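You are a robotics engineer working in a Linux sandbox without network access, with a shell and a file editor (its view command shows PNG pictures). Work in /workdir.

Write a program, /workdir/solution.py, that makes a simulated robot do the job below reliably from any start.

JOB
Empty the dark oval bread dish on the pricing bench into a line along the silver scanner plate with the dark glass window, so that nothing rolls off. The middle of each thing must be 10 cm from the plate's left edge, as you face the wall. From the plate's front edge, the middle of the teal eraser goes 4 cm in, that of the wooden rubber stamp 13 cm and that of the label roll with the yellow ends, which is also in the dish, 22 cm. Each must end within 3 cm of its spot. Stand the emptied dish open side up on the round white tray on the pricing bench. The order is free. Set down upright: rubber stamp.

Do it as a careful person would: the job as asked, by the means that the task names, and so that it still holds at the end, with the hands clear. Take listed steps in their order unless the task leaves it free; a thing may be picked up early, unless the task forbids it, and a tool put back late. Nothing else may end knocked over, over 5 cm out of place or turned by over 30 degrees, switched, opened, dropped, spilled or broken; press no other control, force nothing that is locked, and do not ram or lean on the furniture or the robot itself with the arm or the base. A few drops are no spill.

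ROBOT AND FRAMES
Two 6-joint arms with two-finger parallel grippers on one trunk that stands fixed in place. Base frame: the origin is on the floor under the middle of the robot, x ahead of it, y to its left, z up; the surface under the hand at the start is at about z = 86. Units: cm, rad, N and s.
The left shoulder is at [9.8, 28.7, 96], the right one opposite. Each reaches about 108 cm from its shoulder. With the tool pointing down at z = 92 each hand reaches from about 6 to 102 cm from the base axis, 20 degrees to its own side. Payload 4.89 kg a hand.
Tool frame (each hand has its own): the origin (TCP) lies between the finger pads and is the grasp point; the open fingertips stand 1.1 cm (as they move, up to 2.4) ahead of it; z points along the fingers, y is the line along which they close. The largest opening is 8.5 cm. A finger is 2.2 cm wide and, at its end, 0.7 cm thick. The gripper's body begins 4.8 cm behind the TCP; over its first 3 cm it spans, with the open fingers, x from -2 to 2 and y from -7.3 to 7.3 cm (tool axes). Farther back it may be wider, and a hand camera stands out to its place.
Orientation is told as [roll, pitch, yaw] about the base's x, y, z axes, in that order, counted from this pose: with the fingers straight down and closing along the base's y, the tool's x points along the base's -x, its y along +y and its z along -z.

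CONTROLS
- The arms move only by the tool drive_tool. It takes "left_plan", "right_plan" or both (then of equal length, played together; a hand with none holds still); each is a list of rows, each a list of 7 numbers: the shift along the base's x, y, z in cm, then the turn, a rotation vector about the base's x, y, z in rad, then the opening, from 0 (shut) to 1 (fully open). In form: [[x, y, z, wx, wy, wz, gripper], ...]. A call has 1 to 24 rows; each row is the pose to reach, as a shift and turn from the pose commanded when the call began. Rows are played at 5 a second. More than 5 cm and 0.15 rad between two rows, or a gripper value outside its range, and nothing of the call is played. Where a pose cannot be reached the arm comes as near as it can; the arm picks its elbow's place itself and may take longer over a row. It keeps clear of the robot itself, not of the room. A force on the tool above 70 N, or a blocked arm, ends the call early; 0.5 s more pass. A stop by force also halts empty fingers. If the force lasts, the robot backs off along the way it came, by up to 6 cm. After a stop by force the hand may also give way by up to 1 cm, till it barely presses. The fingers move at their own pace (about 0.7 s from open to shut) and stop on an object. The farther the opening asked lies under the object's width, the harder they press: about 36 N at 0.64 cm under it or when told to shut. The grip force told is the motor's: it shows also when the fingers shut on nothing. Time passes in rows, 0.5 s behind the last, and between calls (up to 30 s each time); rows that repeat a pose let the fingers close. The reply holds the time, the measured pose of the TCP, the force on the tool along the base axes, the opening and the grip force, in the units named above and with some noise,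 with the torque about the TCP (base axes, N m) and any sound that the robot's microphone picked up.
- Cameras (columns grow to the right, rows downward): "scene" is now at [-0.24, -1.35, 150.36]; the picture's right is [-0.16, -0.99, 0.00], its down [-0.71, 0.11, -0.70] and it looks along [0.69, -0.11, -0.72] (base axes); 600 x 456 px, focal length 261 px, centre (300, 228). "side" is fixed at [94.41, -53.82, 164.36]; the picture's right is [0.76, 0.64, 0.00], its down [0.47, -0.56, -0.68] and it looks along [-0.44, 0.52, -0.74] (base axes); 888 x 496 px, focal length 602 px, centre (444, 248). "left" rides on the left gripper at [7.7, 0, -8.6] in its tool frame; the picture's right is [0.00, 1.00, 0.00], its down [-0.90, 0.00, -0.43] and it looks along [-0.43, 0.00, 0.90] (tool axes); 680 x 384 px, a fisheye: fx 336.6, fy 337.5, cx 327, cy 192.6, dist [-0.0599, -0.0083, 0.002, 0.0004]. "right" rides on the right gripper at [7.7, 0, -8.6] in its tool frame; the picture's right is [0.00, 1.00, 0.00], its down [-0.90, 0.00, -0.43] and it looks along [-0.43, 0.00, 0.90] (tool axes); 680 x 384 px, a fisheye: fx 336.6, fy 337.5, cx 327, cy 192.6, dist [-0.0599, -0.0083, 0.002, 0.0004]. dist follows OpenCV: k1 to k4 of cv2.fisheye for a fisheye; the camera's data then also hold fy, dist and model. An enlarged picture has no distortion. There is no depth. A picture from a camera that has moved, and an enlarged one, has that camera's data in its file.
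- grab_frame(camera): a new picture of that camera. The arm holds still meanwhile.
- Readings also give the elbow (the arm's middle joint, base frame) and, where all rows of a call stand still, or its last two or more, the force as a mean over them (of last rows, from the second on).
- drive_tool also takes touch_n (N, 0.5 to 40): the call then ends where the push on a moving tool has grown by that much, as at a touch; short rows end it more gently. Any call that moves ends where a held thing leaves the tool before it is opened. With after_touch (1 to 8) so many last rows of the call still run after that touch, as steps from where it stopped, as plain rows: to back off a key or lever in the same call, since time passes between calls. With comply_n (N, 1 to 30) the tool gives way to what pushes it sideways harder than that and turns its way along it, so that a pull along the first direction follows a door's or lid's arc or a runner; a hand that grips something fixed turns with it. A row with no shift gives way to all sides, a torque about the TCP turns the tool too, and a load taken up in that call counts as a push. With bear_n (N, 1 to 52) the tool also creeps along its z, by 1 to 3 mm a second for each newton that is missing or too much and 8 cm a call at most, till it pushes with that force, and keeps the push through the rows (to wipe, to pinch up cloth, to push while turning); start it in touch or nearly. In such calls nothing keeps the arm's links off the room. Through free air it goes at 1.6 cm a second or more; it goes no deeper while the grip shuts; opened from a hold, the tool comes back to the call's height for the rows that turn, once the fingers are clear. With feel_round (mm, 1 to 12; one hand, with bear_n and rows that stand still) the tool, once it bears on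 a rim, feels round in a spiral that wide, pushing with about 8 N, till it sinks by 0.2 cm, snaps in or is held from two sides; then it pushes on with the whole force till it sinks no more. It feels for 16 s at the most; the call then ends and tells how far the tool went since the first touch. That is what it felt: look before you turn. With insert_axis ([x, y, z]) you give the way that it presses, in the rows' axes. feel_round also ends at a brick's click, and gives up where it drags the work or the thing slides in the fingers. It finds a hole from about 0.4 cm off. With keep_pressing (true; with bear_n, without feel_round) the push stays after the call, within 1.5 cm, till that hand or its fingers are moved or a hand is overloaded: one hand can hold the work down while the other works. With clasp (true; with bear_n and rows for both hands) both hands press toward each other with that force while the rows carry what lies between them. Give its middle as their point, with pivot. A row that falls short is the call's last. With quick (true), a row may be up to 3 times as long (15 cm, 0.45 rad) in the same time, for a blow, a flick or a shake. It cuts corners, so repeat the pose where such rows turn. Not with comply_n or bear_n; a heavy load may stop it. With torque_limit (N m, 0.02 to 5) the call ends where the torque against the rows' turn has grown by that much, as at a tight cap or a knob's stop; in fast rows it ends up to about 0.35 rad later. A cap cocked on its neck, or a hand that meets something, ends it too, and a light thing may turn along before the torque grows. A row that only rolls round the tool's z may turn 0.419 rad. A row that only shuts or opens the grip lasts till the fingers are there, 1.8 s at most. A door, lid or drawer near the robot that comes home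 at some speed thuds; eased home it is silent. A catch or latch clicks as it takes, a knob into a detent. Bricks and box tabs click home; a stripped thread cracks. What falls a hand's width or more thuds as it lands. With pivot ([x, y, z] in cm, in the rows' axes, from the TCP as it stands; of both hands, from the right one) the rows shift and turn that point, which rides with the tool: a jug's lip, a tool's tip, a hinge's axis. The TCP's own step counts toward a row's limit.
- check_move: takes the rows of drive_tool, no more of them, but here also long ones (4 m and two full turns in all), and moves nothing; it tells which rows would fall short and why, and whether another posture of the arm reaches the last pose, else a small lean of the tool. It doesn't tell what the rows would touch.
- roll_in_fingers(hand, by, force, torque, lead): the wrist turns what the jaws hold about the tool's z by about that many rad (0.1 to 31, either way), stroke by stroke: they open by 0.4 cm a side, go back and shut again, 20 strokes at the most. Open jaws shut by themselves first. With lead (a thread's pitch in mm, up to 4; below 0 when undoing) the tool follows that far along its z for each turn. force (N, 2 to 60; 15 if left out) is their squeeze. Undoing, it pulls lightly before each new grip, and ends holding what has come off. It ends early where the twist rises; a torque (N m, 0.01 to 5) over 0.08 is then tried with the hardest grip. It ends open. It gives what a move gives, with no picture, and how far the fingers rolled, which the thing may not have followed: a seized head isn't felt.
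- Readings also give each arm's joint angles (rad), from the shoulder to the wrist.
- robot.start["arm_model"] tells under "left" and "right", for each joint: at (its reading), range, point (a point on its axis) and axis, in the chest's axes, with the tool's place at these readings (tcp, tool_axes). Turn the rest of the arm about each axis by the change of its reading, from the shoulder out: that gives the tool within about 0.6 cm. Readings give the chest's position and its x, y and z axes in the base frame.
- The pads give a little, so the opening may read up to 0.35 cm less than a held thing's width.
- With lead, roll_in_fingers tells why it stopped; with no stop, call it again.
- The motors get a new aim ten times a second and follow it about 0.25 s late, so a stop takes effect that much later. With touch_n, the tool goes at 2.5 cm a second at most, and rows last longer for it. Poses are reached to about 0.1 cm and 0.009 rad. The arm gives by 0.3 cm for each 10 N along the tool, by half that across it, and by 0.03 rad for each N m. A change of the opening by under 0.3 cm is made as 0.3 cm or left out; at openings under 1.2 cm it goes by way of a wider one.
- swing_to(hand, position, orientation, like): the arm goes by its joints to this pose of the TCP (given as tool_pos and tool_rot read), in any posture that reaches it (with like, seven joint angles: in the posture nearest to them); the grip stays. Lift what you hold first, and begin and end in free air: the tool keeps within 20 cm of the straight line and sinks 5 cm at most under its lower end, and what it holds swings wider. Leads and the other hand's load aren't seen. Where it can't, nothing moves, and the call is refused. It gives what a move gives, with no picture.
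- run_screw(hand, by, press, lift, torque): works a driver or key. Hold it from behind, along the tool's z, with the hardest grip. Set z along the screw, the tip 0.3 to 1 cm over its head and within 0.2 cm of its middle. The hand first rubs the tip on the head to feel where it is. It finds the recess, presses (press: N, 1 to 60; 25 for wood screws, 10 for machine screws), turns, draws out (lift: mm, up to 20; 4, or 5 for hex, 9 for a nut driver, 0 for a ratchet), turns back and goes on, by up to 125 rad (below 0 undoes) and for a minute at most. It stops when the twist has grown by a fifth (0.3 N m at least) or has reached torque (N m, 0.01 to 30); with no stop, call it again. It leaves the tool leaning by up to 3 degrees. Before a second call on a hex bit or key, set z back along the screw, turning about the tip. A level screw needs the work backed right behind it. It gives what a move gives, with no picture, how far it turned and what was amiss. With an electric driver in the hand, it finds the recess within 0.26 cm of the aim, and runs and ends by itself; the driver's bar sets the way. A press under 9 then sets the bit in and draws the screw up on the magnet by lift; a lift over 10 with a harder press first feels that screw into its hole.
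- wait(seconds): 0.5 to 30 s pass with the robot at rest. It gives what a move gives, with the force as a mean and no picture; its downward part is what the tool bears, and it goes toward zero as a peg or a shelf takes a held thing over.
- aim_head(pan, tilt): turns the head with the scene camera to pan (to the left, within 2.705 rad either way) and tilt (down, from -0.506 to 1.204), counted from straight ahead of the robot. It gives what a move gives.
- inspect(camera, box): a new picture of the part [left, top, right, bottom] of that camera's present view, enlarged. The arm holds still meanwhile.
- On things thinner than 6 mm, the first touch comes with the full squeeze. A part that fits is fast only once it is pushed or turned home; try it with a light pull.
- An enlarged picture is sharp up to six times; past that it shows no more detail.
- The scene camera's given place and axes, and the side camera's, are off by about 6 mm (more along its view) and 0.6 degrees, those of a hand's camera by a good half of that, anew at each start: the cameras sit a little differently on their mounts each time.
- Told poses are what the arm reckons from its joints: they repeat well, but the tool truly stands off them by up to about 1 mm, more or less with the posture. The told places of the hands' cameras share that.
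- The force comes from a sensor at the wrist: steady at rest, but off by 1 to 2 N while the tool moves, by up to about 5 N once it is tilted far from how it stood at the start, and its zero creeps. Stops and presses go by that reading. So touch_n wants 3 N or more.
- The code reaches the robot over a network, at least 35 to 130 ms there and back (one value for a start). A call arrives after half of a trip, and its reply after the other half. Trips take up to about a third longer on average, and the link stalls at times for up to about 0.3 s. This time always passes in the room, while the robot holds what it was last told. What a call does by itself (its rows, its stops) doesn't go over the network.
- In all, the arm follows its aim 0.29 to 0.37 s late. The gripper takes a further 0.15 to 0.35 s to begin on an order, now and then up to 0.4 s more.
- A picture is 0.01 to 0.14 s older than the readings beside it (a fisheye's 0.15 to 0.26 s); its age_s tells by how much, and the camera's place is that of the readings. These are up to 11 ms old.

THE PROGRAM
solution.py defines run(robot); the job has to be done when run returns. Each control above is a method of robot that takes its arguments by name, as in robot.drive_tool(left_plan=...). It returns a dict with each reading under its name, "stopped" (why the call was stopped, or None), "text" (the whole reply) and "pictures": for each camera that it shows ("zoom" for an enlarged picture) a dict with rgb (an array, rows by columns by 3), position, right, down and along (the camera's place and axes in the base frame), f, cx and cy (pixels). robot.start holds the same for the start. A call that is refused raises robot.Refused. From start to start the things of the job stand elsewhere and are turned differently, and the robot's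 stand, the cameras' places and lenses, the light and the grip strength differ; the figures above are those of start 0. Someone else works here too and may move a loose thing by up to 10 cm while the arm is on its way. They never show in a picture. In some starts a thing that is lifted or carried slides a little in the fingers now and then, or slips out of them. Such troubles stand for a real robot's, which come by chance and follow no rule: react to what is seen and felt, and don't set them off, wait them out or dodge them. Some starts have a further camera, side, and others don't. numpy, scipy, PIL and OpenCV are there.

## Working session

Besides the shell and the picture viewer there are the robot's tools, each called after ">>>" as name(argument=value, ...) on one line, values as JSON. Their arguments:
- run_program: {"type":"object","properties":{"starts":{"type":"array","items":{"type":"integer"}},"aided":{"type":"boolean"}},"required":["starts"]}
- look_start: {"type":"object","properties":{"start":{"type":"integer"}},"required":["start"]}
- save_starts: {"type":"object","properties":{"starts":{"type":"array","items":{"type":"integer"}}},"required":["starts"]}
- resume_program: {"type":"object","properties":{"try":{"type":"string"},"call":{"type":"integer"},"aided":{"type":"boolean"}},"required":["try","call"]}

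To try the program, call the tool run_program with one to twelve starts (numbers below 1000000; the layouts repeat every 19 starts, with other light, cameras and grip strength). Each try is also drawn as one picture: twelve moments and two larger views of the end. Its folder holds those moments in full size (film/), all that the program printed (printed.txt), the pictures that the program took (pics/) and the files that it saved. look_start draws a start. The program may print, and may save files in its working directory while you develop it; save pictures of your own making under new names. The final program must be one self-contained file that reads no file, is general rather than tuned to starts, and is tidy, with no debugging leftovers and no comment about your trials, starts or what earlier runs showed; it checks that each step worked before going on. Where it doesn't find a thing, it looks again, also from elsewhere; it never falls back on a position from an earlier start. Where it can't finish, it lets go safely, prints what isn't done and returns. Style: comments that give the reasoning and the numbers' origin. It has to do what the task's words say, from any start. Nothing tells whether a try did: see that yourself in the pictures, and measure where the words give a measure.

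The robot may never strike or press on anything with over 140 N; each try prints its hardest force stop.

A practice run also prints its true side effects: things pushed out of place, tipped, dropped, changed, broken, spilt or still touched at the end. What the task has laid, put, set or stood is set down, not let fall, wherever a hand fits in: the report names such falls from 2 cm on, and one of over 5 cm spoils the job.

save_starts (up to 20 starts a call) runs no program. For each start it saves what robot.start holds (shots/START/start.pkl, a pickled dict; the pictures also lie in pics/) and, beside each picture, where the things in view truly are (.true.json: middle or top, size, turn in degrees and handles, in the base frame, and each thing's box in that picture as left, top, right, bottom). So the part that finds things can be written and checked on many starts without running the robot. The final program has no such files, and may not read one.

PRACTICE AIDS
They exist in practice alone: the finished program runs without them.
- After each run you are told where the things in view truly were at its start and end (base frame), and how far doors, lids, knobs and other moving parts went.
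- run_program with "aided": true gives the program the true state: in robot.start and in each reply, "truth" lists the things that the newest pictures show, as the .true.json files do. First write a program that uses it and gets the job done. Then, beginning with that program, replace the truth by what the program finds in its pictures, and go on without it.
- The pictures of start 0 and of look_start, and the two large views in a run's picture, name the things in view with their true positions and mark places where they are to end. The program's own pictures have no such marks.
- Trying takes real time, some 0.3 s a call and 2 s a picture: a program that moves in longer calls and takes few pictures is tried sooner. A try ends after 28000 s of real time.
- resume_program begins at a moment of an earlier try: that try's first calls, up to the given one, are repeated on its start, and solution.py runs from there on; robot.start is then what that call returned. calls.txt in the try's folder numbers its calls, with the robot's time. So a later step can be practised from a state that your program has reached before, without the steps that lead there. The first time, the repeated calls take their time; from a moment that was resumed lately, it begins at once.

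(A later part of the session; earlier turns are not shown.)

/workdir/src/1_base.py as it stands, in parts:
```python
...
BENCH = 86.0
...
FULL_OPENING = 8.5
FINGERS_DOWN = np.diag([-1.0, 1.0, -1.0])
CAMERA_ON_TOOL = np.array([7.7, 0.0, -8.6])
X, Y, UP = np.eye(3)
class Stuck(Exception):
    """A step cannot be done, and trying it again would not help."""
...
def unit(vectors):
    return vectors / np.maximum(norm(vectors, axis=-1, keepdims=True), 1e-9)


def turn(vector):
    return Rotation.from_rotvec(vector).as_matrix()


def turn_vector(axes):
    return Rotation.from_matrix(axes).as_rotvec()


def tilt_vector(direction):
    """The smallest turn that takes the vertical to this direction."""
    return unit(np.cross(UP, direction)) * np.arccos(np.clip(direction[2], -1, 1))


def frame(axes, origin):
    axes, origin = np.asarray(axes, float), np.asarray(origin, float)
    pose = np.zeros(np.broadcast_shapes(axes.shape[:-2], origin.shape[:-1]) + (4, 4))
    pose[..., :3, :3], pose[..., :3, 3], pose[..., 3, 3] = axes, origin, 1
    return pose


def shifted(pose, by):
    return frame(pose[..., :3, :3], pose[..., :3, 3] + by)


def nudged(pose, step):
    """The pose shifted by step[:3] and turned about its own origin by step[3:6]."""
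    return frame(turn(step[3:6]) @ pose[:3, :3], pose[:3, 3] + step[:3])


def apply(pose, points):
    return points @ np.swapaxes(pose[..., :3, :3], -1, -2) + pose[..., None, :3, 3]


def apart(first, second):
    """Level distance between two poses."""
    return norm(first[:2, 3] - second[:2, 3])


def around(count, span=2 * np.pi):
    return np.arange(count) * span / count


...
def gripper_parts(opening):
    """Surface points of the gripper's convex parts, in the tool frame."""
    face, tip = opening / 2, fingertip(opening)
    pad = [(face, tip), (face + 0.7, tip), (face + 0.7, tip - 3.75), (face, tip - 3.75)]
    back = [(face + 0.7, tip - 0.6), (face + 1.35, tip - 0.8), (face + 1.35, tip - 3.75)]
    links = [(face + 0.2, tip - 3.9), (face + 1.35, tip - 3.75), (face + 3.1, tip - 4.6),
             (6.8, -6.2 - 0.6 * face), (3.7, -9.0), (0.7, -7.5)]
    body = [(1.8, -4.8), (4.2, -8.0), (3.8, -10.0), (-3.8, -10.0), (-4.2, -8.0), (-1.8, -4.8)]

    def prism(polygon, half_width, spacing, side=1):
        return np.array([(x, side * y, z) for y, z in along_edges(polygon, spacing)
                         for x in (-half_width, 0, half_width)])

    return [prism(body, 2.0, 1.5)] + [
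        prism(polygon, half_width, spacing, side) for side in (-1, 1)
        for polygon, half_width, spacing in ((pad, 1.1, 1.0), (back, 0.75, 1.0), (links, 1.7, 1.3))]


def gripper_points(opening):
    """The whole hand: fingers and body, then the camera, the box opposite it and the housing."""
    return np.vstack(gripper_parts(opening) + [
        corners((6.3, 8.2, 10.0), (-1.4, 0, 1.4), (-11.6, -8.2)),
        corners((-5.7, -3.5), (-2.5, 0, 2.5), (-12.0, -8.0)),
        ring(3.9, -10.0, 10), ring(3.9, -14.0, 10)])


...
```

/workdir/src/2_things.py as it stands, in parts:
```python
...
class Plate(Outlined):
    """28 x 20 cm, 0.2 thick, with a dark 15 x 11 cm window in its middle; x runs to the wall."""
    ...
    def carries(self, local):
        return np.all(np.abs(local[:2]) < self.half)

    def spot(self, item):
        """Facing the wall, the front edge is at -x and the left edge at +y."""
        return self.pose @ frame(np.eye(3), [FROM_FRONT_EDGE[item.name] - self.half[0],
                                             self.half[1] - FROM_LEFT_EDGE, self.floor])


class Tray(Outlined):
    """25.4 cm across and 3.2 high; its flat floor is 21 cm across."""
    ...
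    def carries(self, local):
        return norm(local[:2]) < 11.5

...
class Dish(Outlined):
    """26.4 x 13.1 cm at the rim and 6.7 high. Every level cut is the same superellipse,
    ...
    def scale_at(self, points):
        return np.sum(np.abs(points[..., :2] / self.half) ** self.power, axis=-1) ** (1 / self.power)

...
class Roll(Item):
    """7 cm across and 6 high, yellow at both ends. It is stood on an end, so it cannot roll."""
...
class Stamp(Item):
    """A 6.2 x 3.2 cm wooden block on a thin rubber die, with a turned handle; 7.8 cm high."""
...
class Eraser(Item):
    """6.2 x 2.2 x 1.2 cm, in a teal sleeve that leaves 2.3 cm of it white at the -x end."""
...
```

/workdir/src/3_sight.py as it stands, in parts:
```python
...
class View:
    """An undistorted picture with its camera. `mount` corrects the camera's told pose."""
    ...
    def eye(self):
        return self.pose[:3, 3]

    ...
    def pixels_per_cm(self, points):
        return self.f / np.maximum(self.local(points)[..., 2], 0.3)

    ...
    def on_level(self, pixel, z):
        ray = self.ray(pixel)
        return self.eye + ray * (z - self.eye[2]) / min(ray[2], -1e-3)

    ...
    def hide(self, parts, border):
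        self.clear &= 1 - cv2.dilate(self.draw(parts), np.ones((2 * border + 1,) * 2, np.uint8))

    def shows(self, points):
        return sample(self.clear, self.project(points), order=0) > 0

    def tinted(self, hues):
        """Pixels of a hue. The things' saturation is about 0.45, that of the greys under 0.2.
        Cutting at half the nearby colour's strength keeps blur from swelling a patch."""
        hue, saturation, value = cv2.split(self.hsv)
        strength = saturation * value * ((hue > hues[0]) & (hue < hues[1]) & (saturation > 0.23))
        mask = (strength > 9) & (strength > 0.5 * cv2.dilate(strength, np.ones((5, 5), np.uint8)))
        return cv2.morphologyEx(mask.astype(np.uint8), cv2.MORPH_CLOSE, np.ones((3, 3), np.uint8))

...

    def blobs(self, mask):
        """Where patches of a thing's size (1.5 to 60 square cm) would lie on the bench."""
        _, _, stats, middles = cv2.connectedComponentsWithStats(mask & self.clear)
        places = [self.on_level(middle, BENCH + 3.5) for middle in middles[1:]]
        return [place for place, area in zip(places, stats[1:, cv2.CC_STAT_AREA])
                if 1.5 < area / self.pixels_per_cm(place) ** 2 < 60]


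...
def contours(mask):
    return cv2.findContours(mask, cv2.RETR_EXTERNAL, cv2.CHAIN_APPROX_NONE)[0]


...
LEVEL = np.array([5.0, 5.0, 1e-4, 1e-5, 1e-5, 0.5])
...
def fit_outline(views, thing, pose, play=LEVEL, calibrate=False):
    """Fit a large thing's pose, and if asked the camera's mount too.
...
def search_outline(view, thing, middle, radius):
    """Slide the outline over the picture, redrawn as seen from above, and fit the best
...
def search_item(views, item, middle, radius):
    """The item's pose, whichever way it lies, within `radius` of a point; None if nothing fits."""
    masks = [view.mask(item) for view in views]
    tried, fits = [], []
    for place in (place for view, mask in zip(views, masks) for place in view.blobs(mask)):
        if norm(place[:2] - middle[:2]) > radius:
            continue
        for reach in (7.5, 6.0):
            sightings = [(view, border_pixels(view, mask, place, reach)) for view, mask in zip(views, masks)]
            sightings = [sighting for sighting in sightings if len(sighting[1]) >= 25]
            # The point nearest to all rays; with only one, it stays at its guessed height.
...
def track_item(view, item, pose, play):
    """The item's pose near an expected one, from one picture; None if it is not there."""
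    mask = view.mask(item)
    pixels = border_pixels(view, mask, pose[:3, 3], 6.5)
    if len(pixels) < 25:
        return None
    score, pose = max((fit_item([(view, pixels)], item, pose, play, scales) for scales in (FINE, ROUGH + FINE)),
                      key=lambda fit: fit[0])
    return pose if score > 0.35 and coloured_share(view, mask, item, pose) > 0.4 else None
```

View /workdir/v/a.png

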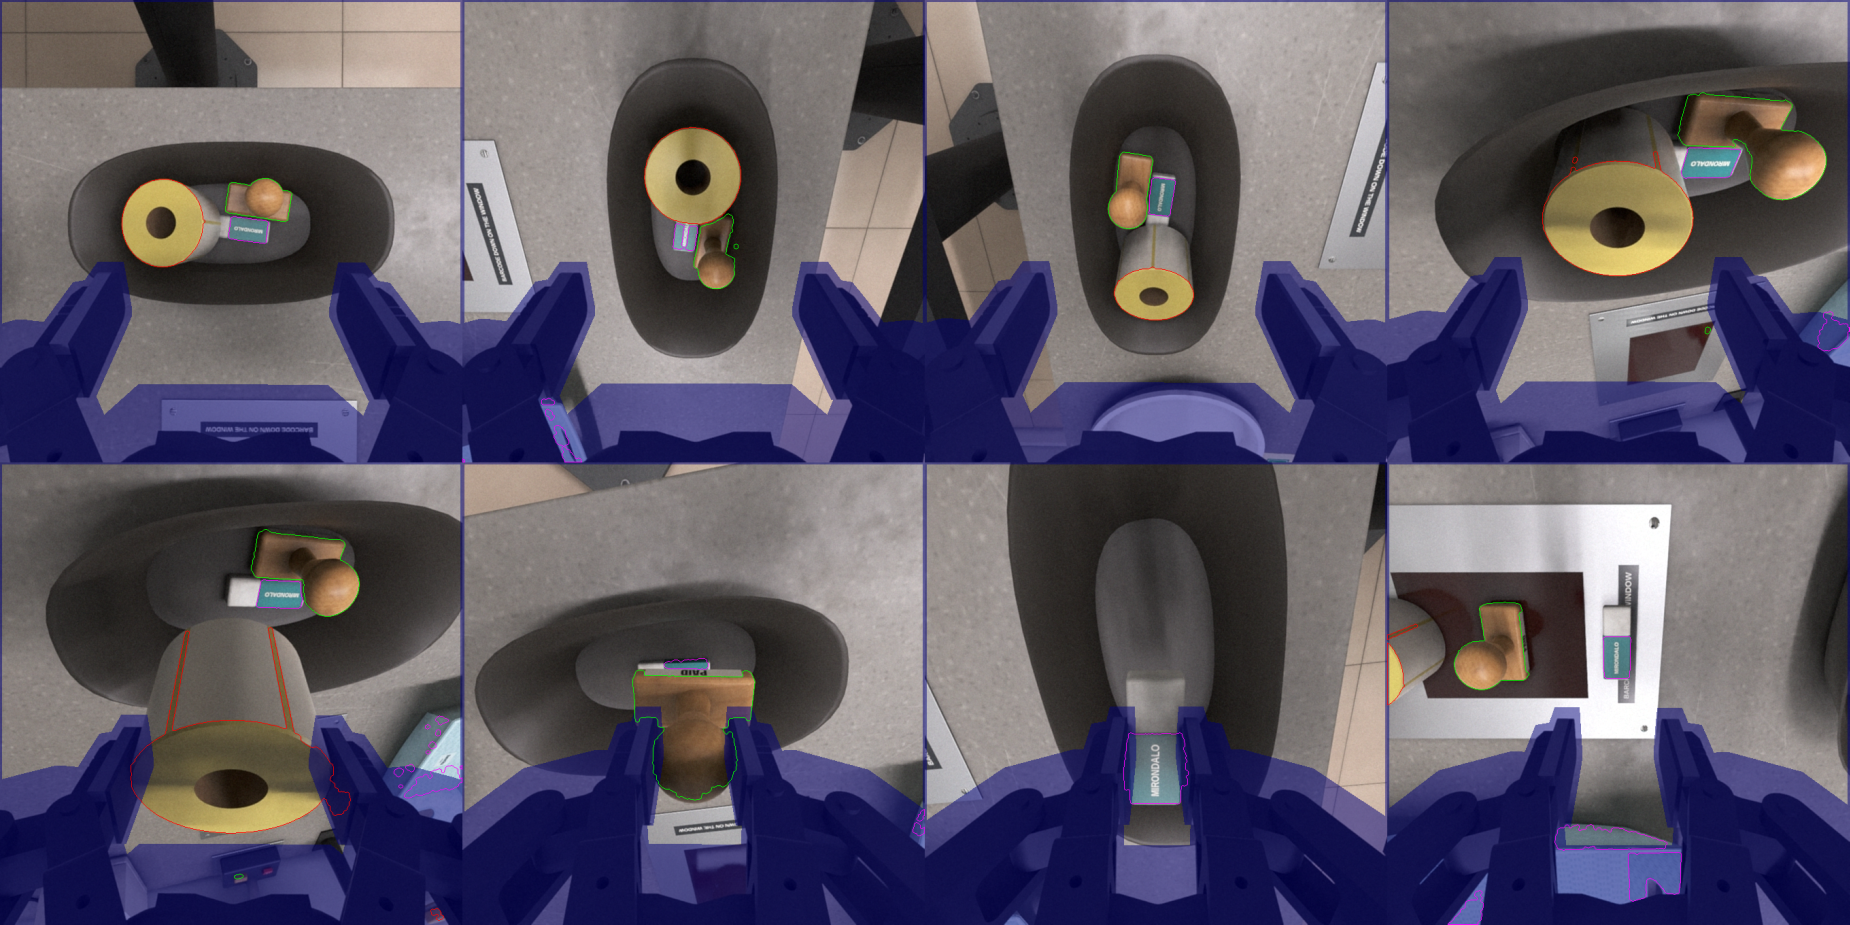

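```bash
cd /workdir; python3 - <<'E'
s=open('src/1_base.py').read()
s=s.replace("[prism(body, 2.0, 1.5)]","[prism(body, 1.5, 1.5)]")
open('src/1_base.py','w').write(s)
s=open('src/3_sight.py').read()
a=s.index("    def tinted("); b=s.index("    def blobs(")
s=s[:a]+'''    def mask(self, item, near):
        """Pixels of the item's colour, for an item about as far off as the point `near`."""
        # The things' saturation is about 0.45, that of the greys under 0.2. Cutting at half the
        # nearby colour's strength keeps blur and reflected light from swelling a patch.
        hue, saturation, value = cv2.split(self.hsv)
        strength = saturation * value * ((hue > item.hues[0]) & (hue < item.hues[1]) & (saturation > 0.23))
        brush = cv2.getStructuringElement(cv2.MORPH_ELLIPSE, (2 * int(0.2 * self.pixels_per_cm(near) + 0.5) + 1,) * 2)
        mask = ((strength > 11) & (strength > 0.45 * cv2.dilate(strength, brush))).astype(np.uint8)
        if isinstance(item, Stamp):
            # The roll's card core has the colour of wood.
            mask &= 1 - cv2.dilate(self.mask(Roll, near), brush)
        # The brush is 0.4 cm wide: it closes over print and wipes out the roll's thin stripes.
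        mask = cv2.morphologyEx(cv2.medianBlur(mask, 3), cv2.MORPH_CLOSE, brush)
        cv2.drawContours(mask, contours(mask), -1, 1, cv2.FILLED)
        return cv2.morphologyEx(mask, cv2.MORPH_OPEN, brush)

'''+s[b:]
s=s.replace("masks = [view.mask(item) for view in views]","masks = [view.mask(item, middle) for view in views]").replace("    mask = view.mask(item)\n","    mask = view.mask(item, pose[:3, 3])\n")
open('src/3_sight.py','w').write(s)
E
cat > src/4_arm.py <<'E'

# ---------------------------------------------------------------- the robot

class Link:
    """The robot, with its newest readings at hand."""

    def __init__(self, robot):
        self.robot, self.now = robot, robot.start

    def do(self, control, **arguments):
        """Returns why the call was stopped, or None."""
        self.now = getattr(self.robot, control)(**arguments)
        return self.now["stopped"]

    def picture(self, camera, box):
        return self.robot.inspect(camera=camera, box=[int(side) for side in box])["pictures"]["zoom"]

    def head_view(self, pan=0.0, tilt=0.8, field=0.85):
        """A picture from the head, reaching `field` focal lengths to either side."""
        if norm(np.subtract(self.now["head pan, tilt"], (pan, tilt))) > 0.03:
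            self.do("aim_head", pan=pan, tilt=tilt)
            self.do("wait", seconds=0.5)
        lens = self.robot.start["pictures"]["scene"]
        centre = np.array([lens["cx"], lens["cy"]])
        half = centre * min(1.0, field * lens["f"] / lens["cx"])
        return View(self.picture("scene", [*(centre - half), *(centre + half)]), np.eye(4))


class Arm:
    """One arm with its gripper and camera. It keeps the elbow-up posture that it starts in."""

    def __init__(self, link, name):
        self.link, self.name = link, name
        self.side = 1 if name == "left" else -1
        self.mount, self.calibrated = np.eye(4), False
        self.asked = FULL_OPENING
        model = link.robot.start["arm_model"][name]
        joints, axes = np.array(model["point"]), np.array(model["axis"])
        self.base = joints[0] + link.now["chest position"]
        self.offset = abs((joints[5] - joints[0]) @ axes[1])
        self.length = sum(norm(np.cross(joints[a] - joints[b], axes[1])) for a, b in ((3, 1), (4, 3)))
        self.wrist_length = abs((joints[6] - joints[5]) @ axes[5])
        self.hand_length = abs((model["tcp"] - joints[5]) @ axes[6])

    def reading(self, name):
        return self.link.now[f"{self.name}_{name}"]

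    @property
    def pose(self):
        axes = Rotation.from_euler("xyz", self.reading("tool_rot")).as_matrix() @ FINGERS_DOWN
        return frame(axes, self.reading("tool_pos"))

    def posture(self, poses):
        """For tool poses: the arm's heading, its unused length, the last joint's angle,
        and the middles of the three wrist joints."""
        wrist = poses[..., :3, 3] - self.hand_length * poses[..., :3, 2]
        out = (wrist - self.base)[..., :2]
        heading = (np.arctan2(out[..., 1], out[..., 0])
                   + self.side * np.arcsin(self.offset / np.maximum(norm(out, axis=-1), self.offset)))
        leftward = np.stack([-np.sin(heading), np.cos(heading), np.zeros_like(heading)], axis=-1)
        ahead = unit(np.cross(poses[..., :3, 2], leftward))
        knuckle = wrist - self.wrist_length * ahead
        forearm_end = knuckle + self.side * self.offset * leftward
        twist = np.arctan2(*(-np.sum(poses[..., :3, k] * ahead, axis=-1) for k in (1, 0)))
        slack = self.length - norm(forearm_end - self.base, axis=-1)
        return heading, slack, twist, np.stack([wrist, knuckle, forearm_end], axis=-2)

    def strain(self, poses):
        """The cost of a stretched arm and a wound-up wrist; infinite out of reach.
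        The last joint ends at 3.05 rad, and with over 62 cm of slack the arm folds onto itself."""
        _, slack, twist, _ = self.posture(poses)
        cost = 0.1 * np.abs(twist) + 0.1 * np.maximum(6 - slack, 0)
        return np.where((slack > 1.5) & (slack < 62) & (np.abs(twist) < 2.8), cost, np.inf)

    def between(self, start, goal):
        """Poses from start to goal, about 1 cm or 0.03 rad apart. The yaw is counted from the
        arm's heading, so that the wrist never tries to turn through its end stop."""
        def numbers(pose):
            lean = tilt_vector(-pose[:3, 2])
            level = turn(-lean) @ pose[:3, :3] @ FINGERS_DOWN
            heading, _, twist, _ = self.posture(pose)
            yaw = np.arctan2(level[1, 0], level[0, 0])
            return np.array([*pose[:3, 3], *lean, yaw + 2 * np.pi * np.round((heading + twist - yaw) / (2 * np.pi))])

        first, last = numbers(start), numbers(goal)
        way = np.linspace(first, last, 2 + int(max(norm((last - first)[:3]), norm((last - first)[3:]) / 0.03)))
        return frame(turn(way[:, 3:6]) @ turn(way[:, 6:] * UP) @ FINGERS_DOWN, way[:, :3])

    def rows_for(self, poses):
        start = self.pose
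        return np.hstack([poses[:, :3, 3] - start[:3, 3], turn_vector(poses[:, :3, :3] @ start[:3, :3].T)])

    def plan(self, rows):
        return {f"{self.name}_plan": [[*map(float, row), min(1.0, self.asked / FULL_OPENING)] for row in rows]}

    def move(self, *stops, **options):
        """Go through the poses, easing in and out. Returns why it was stopped, or None."""
        way = np.concatenate([self.between(a, b)[1:] for a, b in zip((self.pose, *stops), stops)])
        while len(way):
            rows = np.vstack([np.zeros(6), self.rows_for(way)])
            steps = np.diff(rows, axis=0)
            # Lengths in rows, a tenth under a row's limits. A call takes 20 of them, 2 more
            # to ease, and 2 at rest, since a picture is up to 0.26 s older than its readings.
            lengths = np.append(0, np.cumsum(np.maximum(norm(steps[:, :3], axis=1) / 4.5,
                                                        norm(steps[:, 3:], axis=1) / 0.135)))
            last = np.searchsorted(lengths, 20, side="right") - 1
            count = int(np.ceil(lengths[last])) + 2
            speeds = np.minimum(np.minimum(np.arange(1, count + 1), np.arange(count, 0, -1)), 3)
            marks = np.append(np.cumsum(speeds) / np.sum(speeds), [1, 1]) * lengths[last]
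            played = np.column_stack([np.interp(marks, lengths, column) for column in rows.T])
            stopped = self.link.do("drive_tool", **self.plan(played), **options)
            if stopped:
                return stopped
            way = way[last:]
        return None

    def reaches(self, *stops):
        """The robot's own check of a way, which also knows where it would meet itself."""
        way = np.concatenate([self.between(a, b)[::-15][::-1] for a, b in zip((self.pose, *stops), stops)])
        return "fall short" not in self.link.robot.check_move(**self.plan(self.rows_for(way[-24:])))["text"]

    def is_at(self, pose, within=0.4):
        miss = self.rows_for(pose[None])[0]
        return norm(miss[:3]) < within and norm(miss[3:]) < 0.05

    def grip(self, opening):
        """The fingers may take 0.75 s to begin and 0.7 s to travel: five rows and the call's tail."""
        self.asked = opening
        self.link.do("drive_tool", **self.plan(np.zeros((5, 6))))

    def holds(self, width):
        """The motor's force shows also on nothing, so the opening tells. Pads give by up to 0.35 cm."""
        return max(width - 0.6, 0.15) < self.reading("grip_width") < width + 0.6

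    def view(self, wide=False):
        """An enlarged picture, which is sharp and undistorted: some 75 degrees across, or 95."""
        lens = self.link.robot.start["pictures"][self.name]
        centre, half = np.array([lens["cx"], lens["cy"]]), lens["f"] * np.array([0.76 if wide else 0.6, 0.37])
        view = View(self.link.picture(self.name, [*(centre - half), *(centre + half)]), self.mount)
        view.hide([apply(self.pose, part) for part in gripper_parts(self.reading("grip_width"))],
                  border=7 if self.calibrated else 22)
        return view

    def viewpoint(self, point, yaw, pitch, distance):
        """A tool pose from which the camera sees the point, a little above the fingers.
        Where that is out of reach, the whole pose leans toward the arm's base. None if that fails."""
        sight = np.array([-0.35, 0.0, 0.937])
        hinge = unit(np.cross(UP, self.base - point))
        for lean in np.arange(0, 0.75, 0.1):
            axes = turn(lean * hinge) @ turn(yaw * UP) @ turn(pitch * Y) @ FINGERS_DOWN
            pose = frame(axes, point - axes @ (distance * sight + CAMERA_ON_TOOL))
            # Back off along the line of sight till all of the hand is 14 cm over the bench.
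            lacking = BENCH + 14 - apply(pose, gripper_points(FULL_OPENING))[:, 2].min()
            pose = shifted(pose, max(lacking, 0) * axes @ sight / min((axes @ sight)[2], -0.4))
            if np.isfinite(self.strain(pose)):
                return pose
        return None

E
cat > src/5_job.py <<'E'

# ---------------------------------------------------------------- planning

def way_out(poses):
    """The direction nearest to upward in which open fingers slide off what is between them."""
    closing = poses[..., :3, 1]
    return unit(UP - closing * closing[..., 2:])


class Bench:
    """What is known to stand where, and the moves that keep clear of it."""

    # Things travel this far over whatever is under them: room for sliding in the
    # fingers, yet so low that one which slips out stays standing.
    HEADROOM = 1.8

    def __init__(self):
        self.plate, self.dish, self.tray = Plate(), Dish(), Tray()
        # The farthest spot first, so that no hand works over what is already set down.
        self.items = [Roll(), Stamp(), Eraser()]

    def level(self, pose, but=None):
        """The height of what a thing at this place stands on."""
        return BENCH + sum(thing.floor for thing in (self.plate, self.tray, self.dish)
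                           if thing is not but and thing.carries((inv(thing.pose) @ pose)[:3, 3]))

    def in_dish(self, item):
        return self.dish.scale_at((inv(self.dish.pose) @ item.pose)[:3, 3]) < 1

    def goal(self, thing):
        if thing is self.dish:
            return frame(self.plate.pose[:3, :3], self.tray.pose[:3, 3] + self.tray.floor * UP)
        return self.plate.spot(thing)

    def is_placed(self, thing):
        """Standing, and within 1.8 cm: that leaves the task's 3 cm ample room for errors of
        sight, and keeps the dish's foot on the tray's flat floor."""
        return apart(thing.pose, self.goal(thing)) < 1.8 and thing.tilt() < 0.2

    def clearance(self, points, but=None):
        """The least gap of each set of points. From 8 cm behind the plate on, the bench is
        kept for the apparatus and the wall."""
        gaps = [thing.gap(points) for thing in (self.dish, self.tray, *self.items)
                if thing is not but and thing.pose is not None]
        gaps.append(self.plate.half[0] + 8 - apply(inv(self.plate.pose), points)[..., 0])
        return np.min(gaps, axis=(0, -1))

    def wrist_cost(self, arm, poses):
        """Wrist joints are up to 6 cm in radius, and best stay over all low things (10 cm)."""
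        height = arm.posture(poses)[3][..., 2].min(axis=-1) - 6 - BENCH
        return np.where(height > 4, 0.4 * np.maximum(10 - height, 0), np.inf)

    def reach_cost(self, arm, poses):
        """Of working at these poses and backing out of them, with a tool at most 1 rad off vertical."""
        lean = np.arccos(np.clip(-poses[..., 2, 2], -1, 1))
        return (np.maximum(arm.strain(poses), arm.strain(shifted(poses, 9 * way_out(poses))))
                + self.wrist_cost(arm, poses) + np.where(lean < 1.0, 0.5 * lean ** 2, np.inf))

    def best_set_down(self, arm, thing, grasp, coming_from, goal):
        """Cost and tool pose of the best yaw to stand the thing on its goal in."""
        yaws = around(24)
        standing = goal @ frame(turn(yaws[:, None] * UP) @ grasp.rest, -(thing.skin @ grasp.rest[2]).min() * UP)
        poses = standing @ grasp.hold
        hand = apply(poses, gripper_points(min(grasp.opening + 0.6, FULL_OPENING)))
        room = np.minimum(self.clearance(hand, but=thing), self.clearance(apply(standing, thing.skin), but=thing) + 1)
        swing = norm(turn_vector(poses[:, :3, :3] @ coming_from[:3, :3].T), axis=1)
        askew = np.abs(np.sin(2 * yaws)) * (not isinstance(thing, Roll))
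        costs = self.reach_cost(arm, poses) + 0.4 * np.maximum(2 - room, 0) ** 2 + 0.3 * swing + 0.3 * askew
        costs[(room < 0.2) | (hand[..., 2].min(axis=1) < goal[2, 3] + 0.1)] = np.inf
        return costs.min(), poses[costs.argmin()]

    def best_grasp(self, arm, thing, goal, failed):
        """Cost and grasp that are best for taking and setting down together.
        `failed`: tool orientations that did not work on this thing."""
        grasps = list(thing.grasps())
        poses = thing.pose @ np.array([grasp.hold for grasp in grasps])
        costs = self.reach_cost(arm, poses) + [grasp.cost for grasp in grasps]
        for axes in failed:
            costs += 1.0 * (norm(turn_vector(poses[:, :3, :3] @ axes.T), axis=1) < 0.3)
        floor = self.level(thing.pose, but=thing)
        sizes = np.array([(grasp.width, grasp.opening) for grasp in grasps])
        for width, opening in np.unique(sizes, axis=0):
            chosen = np.flatnonzero(np.all(sizes == (width, opening), axis=1) & np.isfinite(costs))
            opened, shut = (apply(poses[chosen], gripper_points(size)) for size in (opening, width))
            coming = [opened + back * way_out(poses[chosen])[:, None] for back in (0, 2.0, 4.5)]
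            room = np.min([self.clearance(points) for points in coming] + [self.clearance(shut, but=thing)], axis=0)
            # The models are good to about 0.2 cm: a gap short by that much is at worst a brush.
            possible = (room > -0.2) & (shut[..., 2].min(axis=1) > floor + 0.1)
            costs[chosen] += np.where(possible, 8 * np.maximum(0.45 - room, 0) ** 2 + 0.5 * np.maximum(1 - room, 0), np.inf)
        best = np.inf, None
        for k in np.argsort(costs):
            if costs[k] >= best[0]:
                break
            total = costs[k] + self.best_set_down(arm, thing, grasps[k], poses[k], goal)[0]
            if total < best[0]:
                best = total, grasps[k]
        return best

    def route(self, arm, start, goal, body, headroom, but=None):
        """Poses from start to goal that keep `body` (points in the tool frame) clear of all things:
        each is raised as far as it must be, and the climbs are evened out."""
        way = arm.between(start, goal)
        points = apply(way, body)
        lowest = points[..., 2].min(axis=1)
        rise = np.maximum(BENCH + headroom - lowest, 0)
        # Nothing in the job is over 9 cm high.
        for height in np.arange(0, BENCH + 9 + headroom - lowest.min(), 0.5):
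            blocked = self.clearance(points + height * UP, but) < headroom - 0.3
            rise[blocked] = np.maximum(rise[blocked], height + 0.5)
        index = np.arange(len(way))
        way[:, 2, 3] = np.max(way[:, 2, 3] + rise - 0.8 * np.abs(index - index[:, None]), axis=1)
        return [*way, goal]


# ---------------------------------------------------------------- the job

# Tool (yaw, pitch) for looking at a place: from the right, above and the left, which spans
# some 50 degrees; and, for a thing that those do not show, lower down and all round.
CLOSE_LOOK = ((1.1, -0.1), (0.0, 0.35), (-1.1, -0.1))
ROUND_LOOK = ((2.4, -0.35), (1.6, -0.35), (0.8, -0.35), (0.0, -0.35), (-0.8, -0.35), (-1.6, -0.35), (-2.4, -0.35))
# Head (pan, tilt): the bench's middle, then either side.
HEAD_LOOKS = ((0.0, 0.8), (0.45, 0.8), (-0.45, 0.8))
# An outline counts as seen with this share on edges; on a bare bench it gets about a fifth.
SEEN = 0.6


class Job:
    def __init__(self, robot):
        self.link = Link(robot)
        self.arms = [Arm(self.link, "left"), Arm(self.link, "right")]
        self.bench = Bench()
        self.things = [*self.bench.items, self.bench.dish]
        self.done = set()
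        self.dropped = set()
        self.failed = {thing: [] for thing in self.things}
        self.surveyed = None

    # ---- moving an empty hand

    def travel(self, arm, goal):
        """Take the empty hand to a pose over the things; the other arm makes room first."""
        for other in self.arms:
            if other is not arm:
                self.park(other)
        return self.glide(arm, goal)

    def glide(self, arm, goal):
        arm.move(*self.bench.route(arm, arm.pose, goal, gripper_points(FULL_OPENING), 2.5))
        return arm.is_at(goal)

    def park(self, arm):
        """In front of its own shoulder and 30 cm up, a hand hides nothing and hinders nothing."""
        rest = frame(FINGERS_DOWN, [arm.base[0] + 36, arm.base[1] + 4 * arm.side, BENCH + 32])
        if not arm.is_at(rest, within=3):
            arm.move(shifted(arm.pose, max(BENCH + 18 - arm.pose[2, 3], 0) * UP), rest)

    def nearest_arm(self, point):
        """The nearer arm; one whose camera is calibrated counts as 25 cm nearer."""
        return min(self.arms, key=lambda arm: norm((point - arm.base)[:2]) - 25 * arm.calibrated)

    # ---- looking

    def survey(self, arm, point, looks=CLOSE_LOOK, distance=29.0):
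        """Pictures of a place from several sides, beginning with the side that the hand is nearest to."""
        arm.asked = FULL_OPENING
        poses = [arm.viewpoint(point, yaw, pitch, distance) for yaw, pitch in looks]
        poses = [pose for pose in poses if pose is not None
                 and self.bench.clearance(apply(pose, gripper_points(FULL_OPENING))) > 2]
        twists = [abs(arm.posture(pose)[2] - arm.posture(arm.pose)[2]) for pose in poses]
        views = []
        for pose in poses[::-1] if poses and twists[-1] < twists[0] else poses:
            self.travel(arm, pose)
            views.append(arm.view())
        return views

    def overviews(self, field=0.85):
        """Pictures of the whole bench: from the head with the arms aside, then from the hands, high up."""
        for arm in self.arms:
            self.park(arm)
        for pan, tilt in HEAD_LOOKS:
            yield self.link.head_view(pan, tilt, field)
        for arm in self.arms:
            arm.asked = FULL_OPENING
            for ahead, aside in ((36, 25), (60, 25), (60, 5), (36, 5)):
                arm.move(frame(turn(0.2 * Y) @ FINGERS_DOWN, [arm.base[0] + ahead, arm.side * aside, BENCH + 30]))
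                yield arm.view(wide=True)
            self.park(arm)

    def find_roughly(self, things):
        """Give the large things a pose good to about 2 cm, wherever they stand in reach."""
        missing = list(things)
        for view in self.overviews():
            for thing in list(missing):
                pose, share = search_outline(view, thing, view.on_level(view.centre, BENCH), 55)
                if share > SEEN:
                    thing.pose = pose
                    missing.remove(thing)
            if not missing:
                return
        raise Stuck("cannot find the " + " or the ".join(thing.name for thing in missing))

    def measure_outline(self, arm, views, thing):
        """Update a large thing's pose from a survey; it may have been moved by 10 cm.
        A hand's first survey also calibrates its camera: errors of the mount turn with the hand."""
        if len(views) < 2:
            return False
        calibrate = not arm.calibrated
        for view in sorted(views, key=lambda view: view.pose[2, 2]):
            guess, _ = search_outline(view, thing, thing.pose[:3, 3], 14)
            pose, share, mount = fit_outline(views, thing, shifted(guess, (self.bench.level(guess, thing) - BENCH) * UP
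                                                                   * (thing is self.bench.dish)), calibrate=calibrate)
            if share > SEEN:
                thing.pose = pose
                if calibrate:
                    arm.mount, arm.calibrated = mount, len(views) > 2
                return True
            for other in views:
                other.pose = other.told @ arm.mount
        return False

    def locate_large(self, thing, arm=None):
        for _ in range(3):
            chosen = arm or self.nearest_arm(thing.pose[:3, 3])
            if self.measure_outline(chosen, self.survey(chosen, thing.pose[:3, 3] + 3 * UP, distance=31.0), thing):
                return
            self.find_roughly([thing])
        raise Stuck(f"cannot measure the {thing.name}")

    def settle_pose(self, item, pose):
        """Sight is least sure of height and of small tilts: a thing that seems to stand, does."""
        level = self.bench.level(pose)
        upper = np.argmax(np.abs(pose[2, :3]))
        tilt = tilt_vector(pose[:3, upper] * np.sign(pose[2, upper]))
        if norm(tilt) < 0.09:
            pose = nudged(pose, np.append(np.zeros(3), -tilt))
        over = apply(pose, item.skin)[:, 2].min() - level
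        return shifted(pose, -over * UP) if over < 0.5 else pose

    def look_for_items(self, point, looks=CLOSE_LOOK):
        """Survey a place, and update the dish and all items seen there. Returns those items."""
        arm = self.nearest_arm(point)
        point = np.array([point[0], point[1], BENCH + 3.5])
        views = self.survey(arm, point, looks)
        if apart(self.bench.dish.pose, frame(np.eye(3), point)) < 16:
            self.measure_outline(arm, views, self.bench.dish)
        seen = []
        for item in self.bench.items:
            pose = search_item(views, item, point, 20)
            if pose is not None:
                item.pose = self.settle_pose(item, pose)
                seen.append(item)
        return seen

    def leads(self, item):
        """Places where the item may be: where it last was, then wherever its colour shows."""
        last = (self.bench.dish if item.pose is None else item).pose[:3, 3].copy()
        yield last
        visited = []
        for view in self.overviews(field=0.55):
            places = view.blobs(view.mask(item, view.on_level(view.centre, BENCH)))
            for place in sorted(places, key=lambda place: norm(place - last))[:2]:
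                if self.bench.clearance(place[None] + 15 * UP) > 0 and all(norm(place - old) > 6 for old in visited):
                    visited.append(place)
                    yield place

    def locate_item(self, item):
        for place in self.leads(item):
            for looks in (CLOSE_LOOK, ROUND_LOOK):
                if item in self.look_for_items(place, looks):
                    # Seen far off the pictures' middle, it is measured again from its own place.
                    if norm((item.pose[:3, 3] - place)[:2]) < 7 or item in self.look_for_items(item.pose[:3, 3], looks):
                        return True
        return False

    def check_tray(self):
        """A glance from the head, in case the tray has been moved."""
        tray = self.bench.tray
        pose, share = search_outline(self.link.head_view(), tray, tray.pose[:3, 3], 20)
        if share > SEEN and apart(pose, tray.pose) > 2.5:
            tray.pose = pose

    def still_there(self, arm, thing):
        """Whether a picture from where the hand is shows the thing within 0.35 cm of its known place."""
        view = arm.view()
        if isinstance(thing, Item):
            pose = track_item(view, thing, thing.pose, LEVEL)
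            return pose is not None and apart(pose, thing.pose) < 0.35
        pose, share, _ = fit_outline([view], thing, thing.pose)
        return share > SEEN and apart(pose, thing.pose) < 0.6

    # ---- handling

    def take(self, arm, thing, grasp):
        """Come over the thing, make sure that it is still there, go down by feel and shut the fingers."""
        pose = thing.pose @ grasp.hold
        lowest = apply(pose, gripper_points(grasp.opening))[:, 2].min()
        over = shifted(pose, way_out(pose) * max(BENCH + 10.5 - lowest, 4) / way_out(pose)[2])
        arm.asked = grasp.opening
        if not (self.travel(arm, over) and arm.reaches(pose)):
            self.failed[thing].append(pose[:3, :3])
            return False
        if not self.still_there(arm, thing):
            return False
        arm.move(pose, touch_n=5.0)
        if arm.is_at(pose, within=0.5):
            arm.grip(0.0)
            if arm.holds(grasp.width):
                return True
            arm.grip(grasp.opening)
        self.failed[thing].append(pose[:3, :3])
        arm.move(over)
        return False

    def carry(self, arm, thing, grasp, goal):
        """Lift the thing, straight up till it is out of the dish, and bring it low over its goal."""
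        bench, start = self.bench, arm.pose
        load = apply(inv(grasp.hold), thing.skin)
        lift = bench.HEADROOM
        if thing is not bench.dish and bench.in_dish(thing):
            lift += apply(bench.dish.pose, bench.dish.skin)[:, 2].max() - apply(start, load)[:, 2].min()
        lifted = shifted(start, lift * UP)
        over = shifted(bench.best_set_down(arm, thing, grasp, start, goal)[1], bench.HEADROOM * UP)
        body = np.vstack([gripper_points(grasp.width), load])
        way = bench.route(arm, lifted, over, body, bench.HEADROOM, but=thing)
        # The route's last pose but one keeps its headroom; the rest is gone by feel.
        stopped = arm.move(lifted, *way[:-1])
        thing.pose = arm.pose @ inv(grasp.hold)
        return not stopped and arm.holds(grasp.width)

    def grasp_as_seen(self, arm, item, grasp):
        """The grasp as it is now: the thing may have slid or swung between the pads."""
        pose = track_item(arm.view(), item, arm.pose @ inv(grasp.hold), np.array([0.1, 0.1, 0.5, 0.03, 0.03, 0.05]))
        return grasp if pose is None else grasp._replace(hold=inv(pose) @ arm.pose)

    def tray_is_under(self, arm):
        """Measure the tray again, from the part of its rim that the held dish leaves in view."""
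        tray, dish = self.bench.tray, self.bench.dish
        before = tray.pose
        view = arm.view(wide=True)
        view.hide([apply(dish.pose, dish.skin), apply(dish.pose, dish.skin) - 1.5 * UP], border=8)
        pose, share = search_outline(view, tray, before[:3, 3], 14)
        if share > SEEN:
            tray.pose = pose
        else:
            self.check_tray()
        return apart(tray.pose, before) < 1.0

    def lower(self, arm, pose):
        """Down by feel, to at most 0.4 cm past where the thing should meet its support. The force
        reading wanders while the tool moves, so a stop that comes early is tried once more."""
        for _ in range(2):
            if not arm.move(shifted(pose, -0.4 * UP), touch_n=3.5) or arm.pose[2, 3] < pose[2, 3] + 0.3:
                break

    def release(self, arm, opening):
        arm.grip(min(opening + 0.6, FULL_OPENING))
        arm.move(shifted(arm.pose, 9 * way_out(arm.pose)))

    def set_down(self, arm, thing, grasp):
        """Carry the held thing to its goal and stand it there. False if it was lost on the way."""
        bench = self.bench
        for _ in range(3):
            arrived = self.carry(arm, thing, grasp, bench.goal(thing))
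            if not arm.holds(grasp.width):
                return False
            if arrived and (thing is not bench.dish or self.tray_is_under(arm)):
                break
        cost, pose = np.inf, None
        if thing is not bench.dish:
            seen = self.grasp_as_seen(arm, thing, grasp)
            cost, pose = bench.best_set_down(arm, thing, seen, arm.pose, bench.goal(thing))
        if np.isfinite(cost):
            grasp = seen
        else:
            pose = bench.best_set_down(arm, thing, grasp, arm.pose, bench.goal(thing))[1]
        arm.move(shifted(pose, max(arm.pose[2, 3] - pose[2, 3], 1.0) * UP))
        self.lower(arm, pose)
        thing.pose = arm.pose @ inv(grasp.hold)
        return arm.holds(grasp.width)

    def transfer(self, thing):
        """One try at moving a thing from where it was just seen to its goal."""
        self.check_tray()
        goal = self.bench.goal(thing)
        # An arm whose camera is not yet calibrated would have to look again first.
        cost, grasp, arm = min(((*self.bench.best_grasp(arm, thing, goal, self.failed[thing]), arm) for arm in self.arms),
                               key=lambda plan: plan[0] + 0.5 * (not plan[2].calibrated))
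        if grasp is None:
            raise Stuck(f"no way to grasp the {thing.name} and stand it on its place")
        if not arm.calibrated:
            self.locate_large(self.bench.dish, arm)
        if not self.take(arm, thing, grasp):
            print(f"The {thing.name} was not where it had been seen, or was not caught; looking again.")
        elif self.set_down(arm, thing, grasp):
            self.dropped.discard(thing)
            self.release(arm, grasp.opening)
        else:
            print(f"The {thing.name} slipped; looking for it.")
            self.dropped.add(thing)
            self.let_go(arm)

    def let_go(self, arm):
        """Free a hand safely: whatever is still in it is first lowered till it rests."""
        width = arm.reading("grip_width")
        if arm.asked == 0 and width > 0.15:
            arm.move(shifted(arm.pose, (BENCH + 2.8 - arm.pose[2, 3]) * UP), touch_n=3.5)
            self.release(arm, width + 1.0)
        elif arm.pose[2, 3] < BENCH + 14:
            arm.move(shifted(arm.pose, (BENCH + 14 - arm.pose[2, 3]) * UP))

    def put_in_place(self, thing):
        """Look, and move the thing if it is not standing on its goal, until it is seen to be."""
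        self.done.discard(thing)
        for tries_left in range(7, -1, -1):
            if thing is self.bench.dish:
                self.locate_large(thing)
            elif not self.locate_item(thing):
                raise Stuck(f"cannot find the {thing.name}")
            # One that fell onto its spot is still taken up and set down properly.
            if self.bench.is_placed(thing) and thing not in self.dropped:
                self.done.add(thing)
                return
            if tries_left:
                self.transfer(thing)
        raise Stuck(f"the {thing.name} would not stay on its place")

    def work(self):
        bench = self.bench
        self.find_roughly([bench.plate, bench.dish, bench.tray])
        self.locate_large(bench.plate)
        for _ in range(3):
            for thing in self.things:
                emptied = all(item.pose is not None and not bench.in_dish(item) for item in bench.items)
                if thing not in self.done and (emptied or thing is not bench.dish):
                    try:
                        self.put_in_place(thing)
                    except Stuck as reason:
                        print(f"Left for now: {reason}.")
            # The line must still hold after all else has been moved.
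            seen = self.look_for_items(bench.plate.pose[:3, 3])
            self.done -= {item for item in bench.items if item not in seen or not bench.is_placed(item)}
            if len(self.done) == len(self.things):
                return

    def finish(self):
        for arm in self.arms:
            self.let_go(arm)
            self.park(arm)


def run(robot):
    job = Job(robot)
    for step in (job.work, job.finish):
        try:
            step()
        except (Stuck, robot.Refused) as reason:
            print(f"Stopped: {reason}.")
    undone = [thing.name for thing in job.things if thing not in job.done]
    print("Not done: " + ", ".join(undone) + "." if undone else "Done: all four things were seen in their places.")
E
cat > dev/wrap.py <<'E'


# ======== dev wrapper ========
import pickle as _pk, time as _tm, traceback as _tb
np.set_printoptions(precision=2,suppress=True,linewidth=200)
_LOG=[]; _TXT=[]; _TRUE={}; _run=run; _NOW={}
_N=['label roll','rubber stamp','eraser','bread dish','round tray','scanner plate']
def _say(*a): _TXT.append(f"[{_NOW.get('time',0):6.1f} #{len(_LOG)}] "+' '.join(map(str,a)))
class _Spy:
    def __init__(s,r): s._r=r; s.start={k:v for k,v in r.start.items() if k!='truth'}; s.Refused=r.Refused; s._t(r.start)
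    def _t(s,rep):
        for t in rep.get('truth') or []:
            if t['name'] in _N and not (t['name']=='label roll' and t['centre'][0]>99 and t['centre'][1]<0):
                o=_TRUE.get(t['name']); _TRUE[t['name']]=t
                if o and 'centre' in t and (norm(np.subtract(o['centre'],t['centre']))>.25 or abs(o['tilt']-t['tilt'])>3): _say('      TRUE',t['name'],o['centre'],'->',t['centre'],t['yaw'],t['tilt'])
    def __getattr__(s,n):
        def f(**k):
            rep=getattr(s._r,n)(**k)
            if 'time' in rep: _NOW.clear(); _NOW.update({a:b for a,b in rep.items() if a not in('truth','pictures')})
            pic=rep['pictures'].get('zoom')
            _LOG.append(dict(call=n,args=k,read=dict(_NOW),pic=pic,true=None,text=rep['text'])); s._t(rep); _LOG[-1]['true']=dict(_TRUE)
            if n=='drive_tool':
                h='left' if 'left_plan' in k else 'right'
                ex=[l for l in rep['text'].split('\n') if not l.startswith(('time','left_','right_','left joints','right joints','chest','head','stopped'))]
                if rep['stopped'] or 'touch_n' in k or ex: _say('    drive',h,k.get('touch_n'),(rep['stopped'] or '')[:110],rep[h+'_tool_pos'],'F',rep[h+'_wrist_force'],'w',rep[h+'_grip_width'],ex or '')
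            if n=='check_move' and 'fall short' in rep['text']: _say('    check',rep['text'])
            return {a:b for a,b in rep.items() if a!='truth'}
        return f
def _d(p,th=None):
    if p is None: return None
    s=f"{p[:3,3]} yaw {np.degrees(np.arctan2(p[1,0],p[0,0])):.0f} tilt {np.degrees(np.arccos(np.clip(p[2,2],-1,1))):.0f}"
    t=_TRUE.get(getattr(th,'name',None))
    if t:
        e=p[:3,3]-t.get('centre',t.get('top')); s+=f" ERR {e if isinstance(th,Item) else e[:2]} (true yaw {t['yaw']} tilt {t.get('tilt')})"
    return s
def _w(cls,name,post):
    o=getattr(cls,name)
    def f(s,*a,**k):
        t=_tm.process_time(); r=o(s,*a,**k); m=post(s,r,*a,**k)
        if m is not None: _say(name,m,f'({_tm.process_time()-t:.1f}s)')
        return r
    setattr(cls,name,f)
_rpy=lambda p:Rotation.from_matrix(p[:3,:3]@FINGERS_DOWN).as_euler('xyz')
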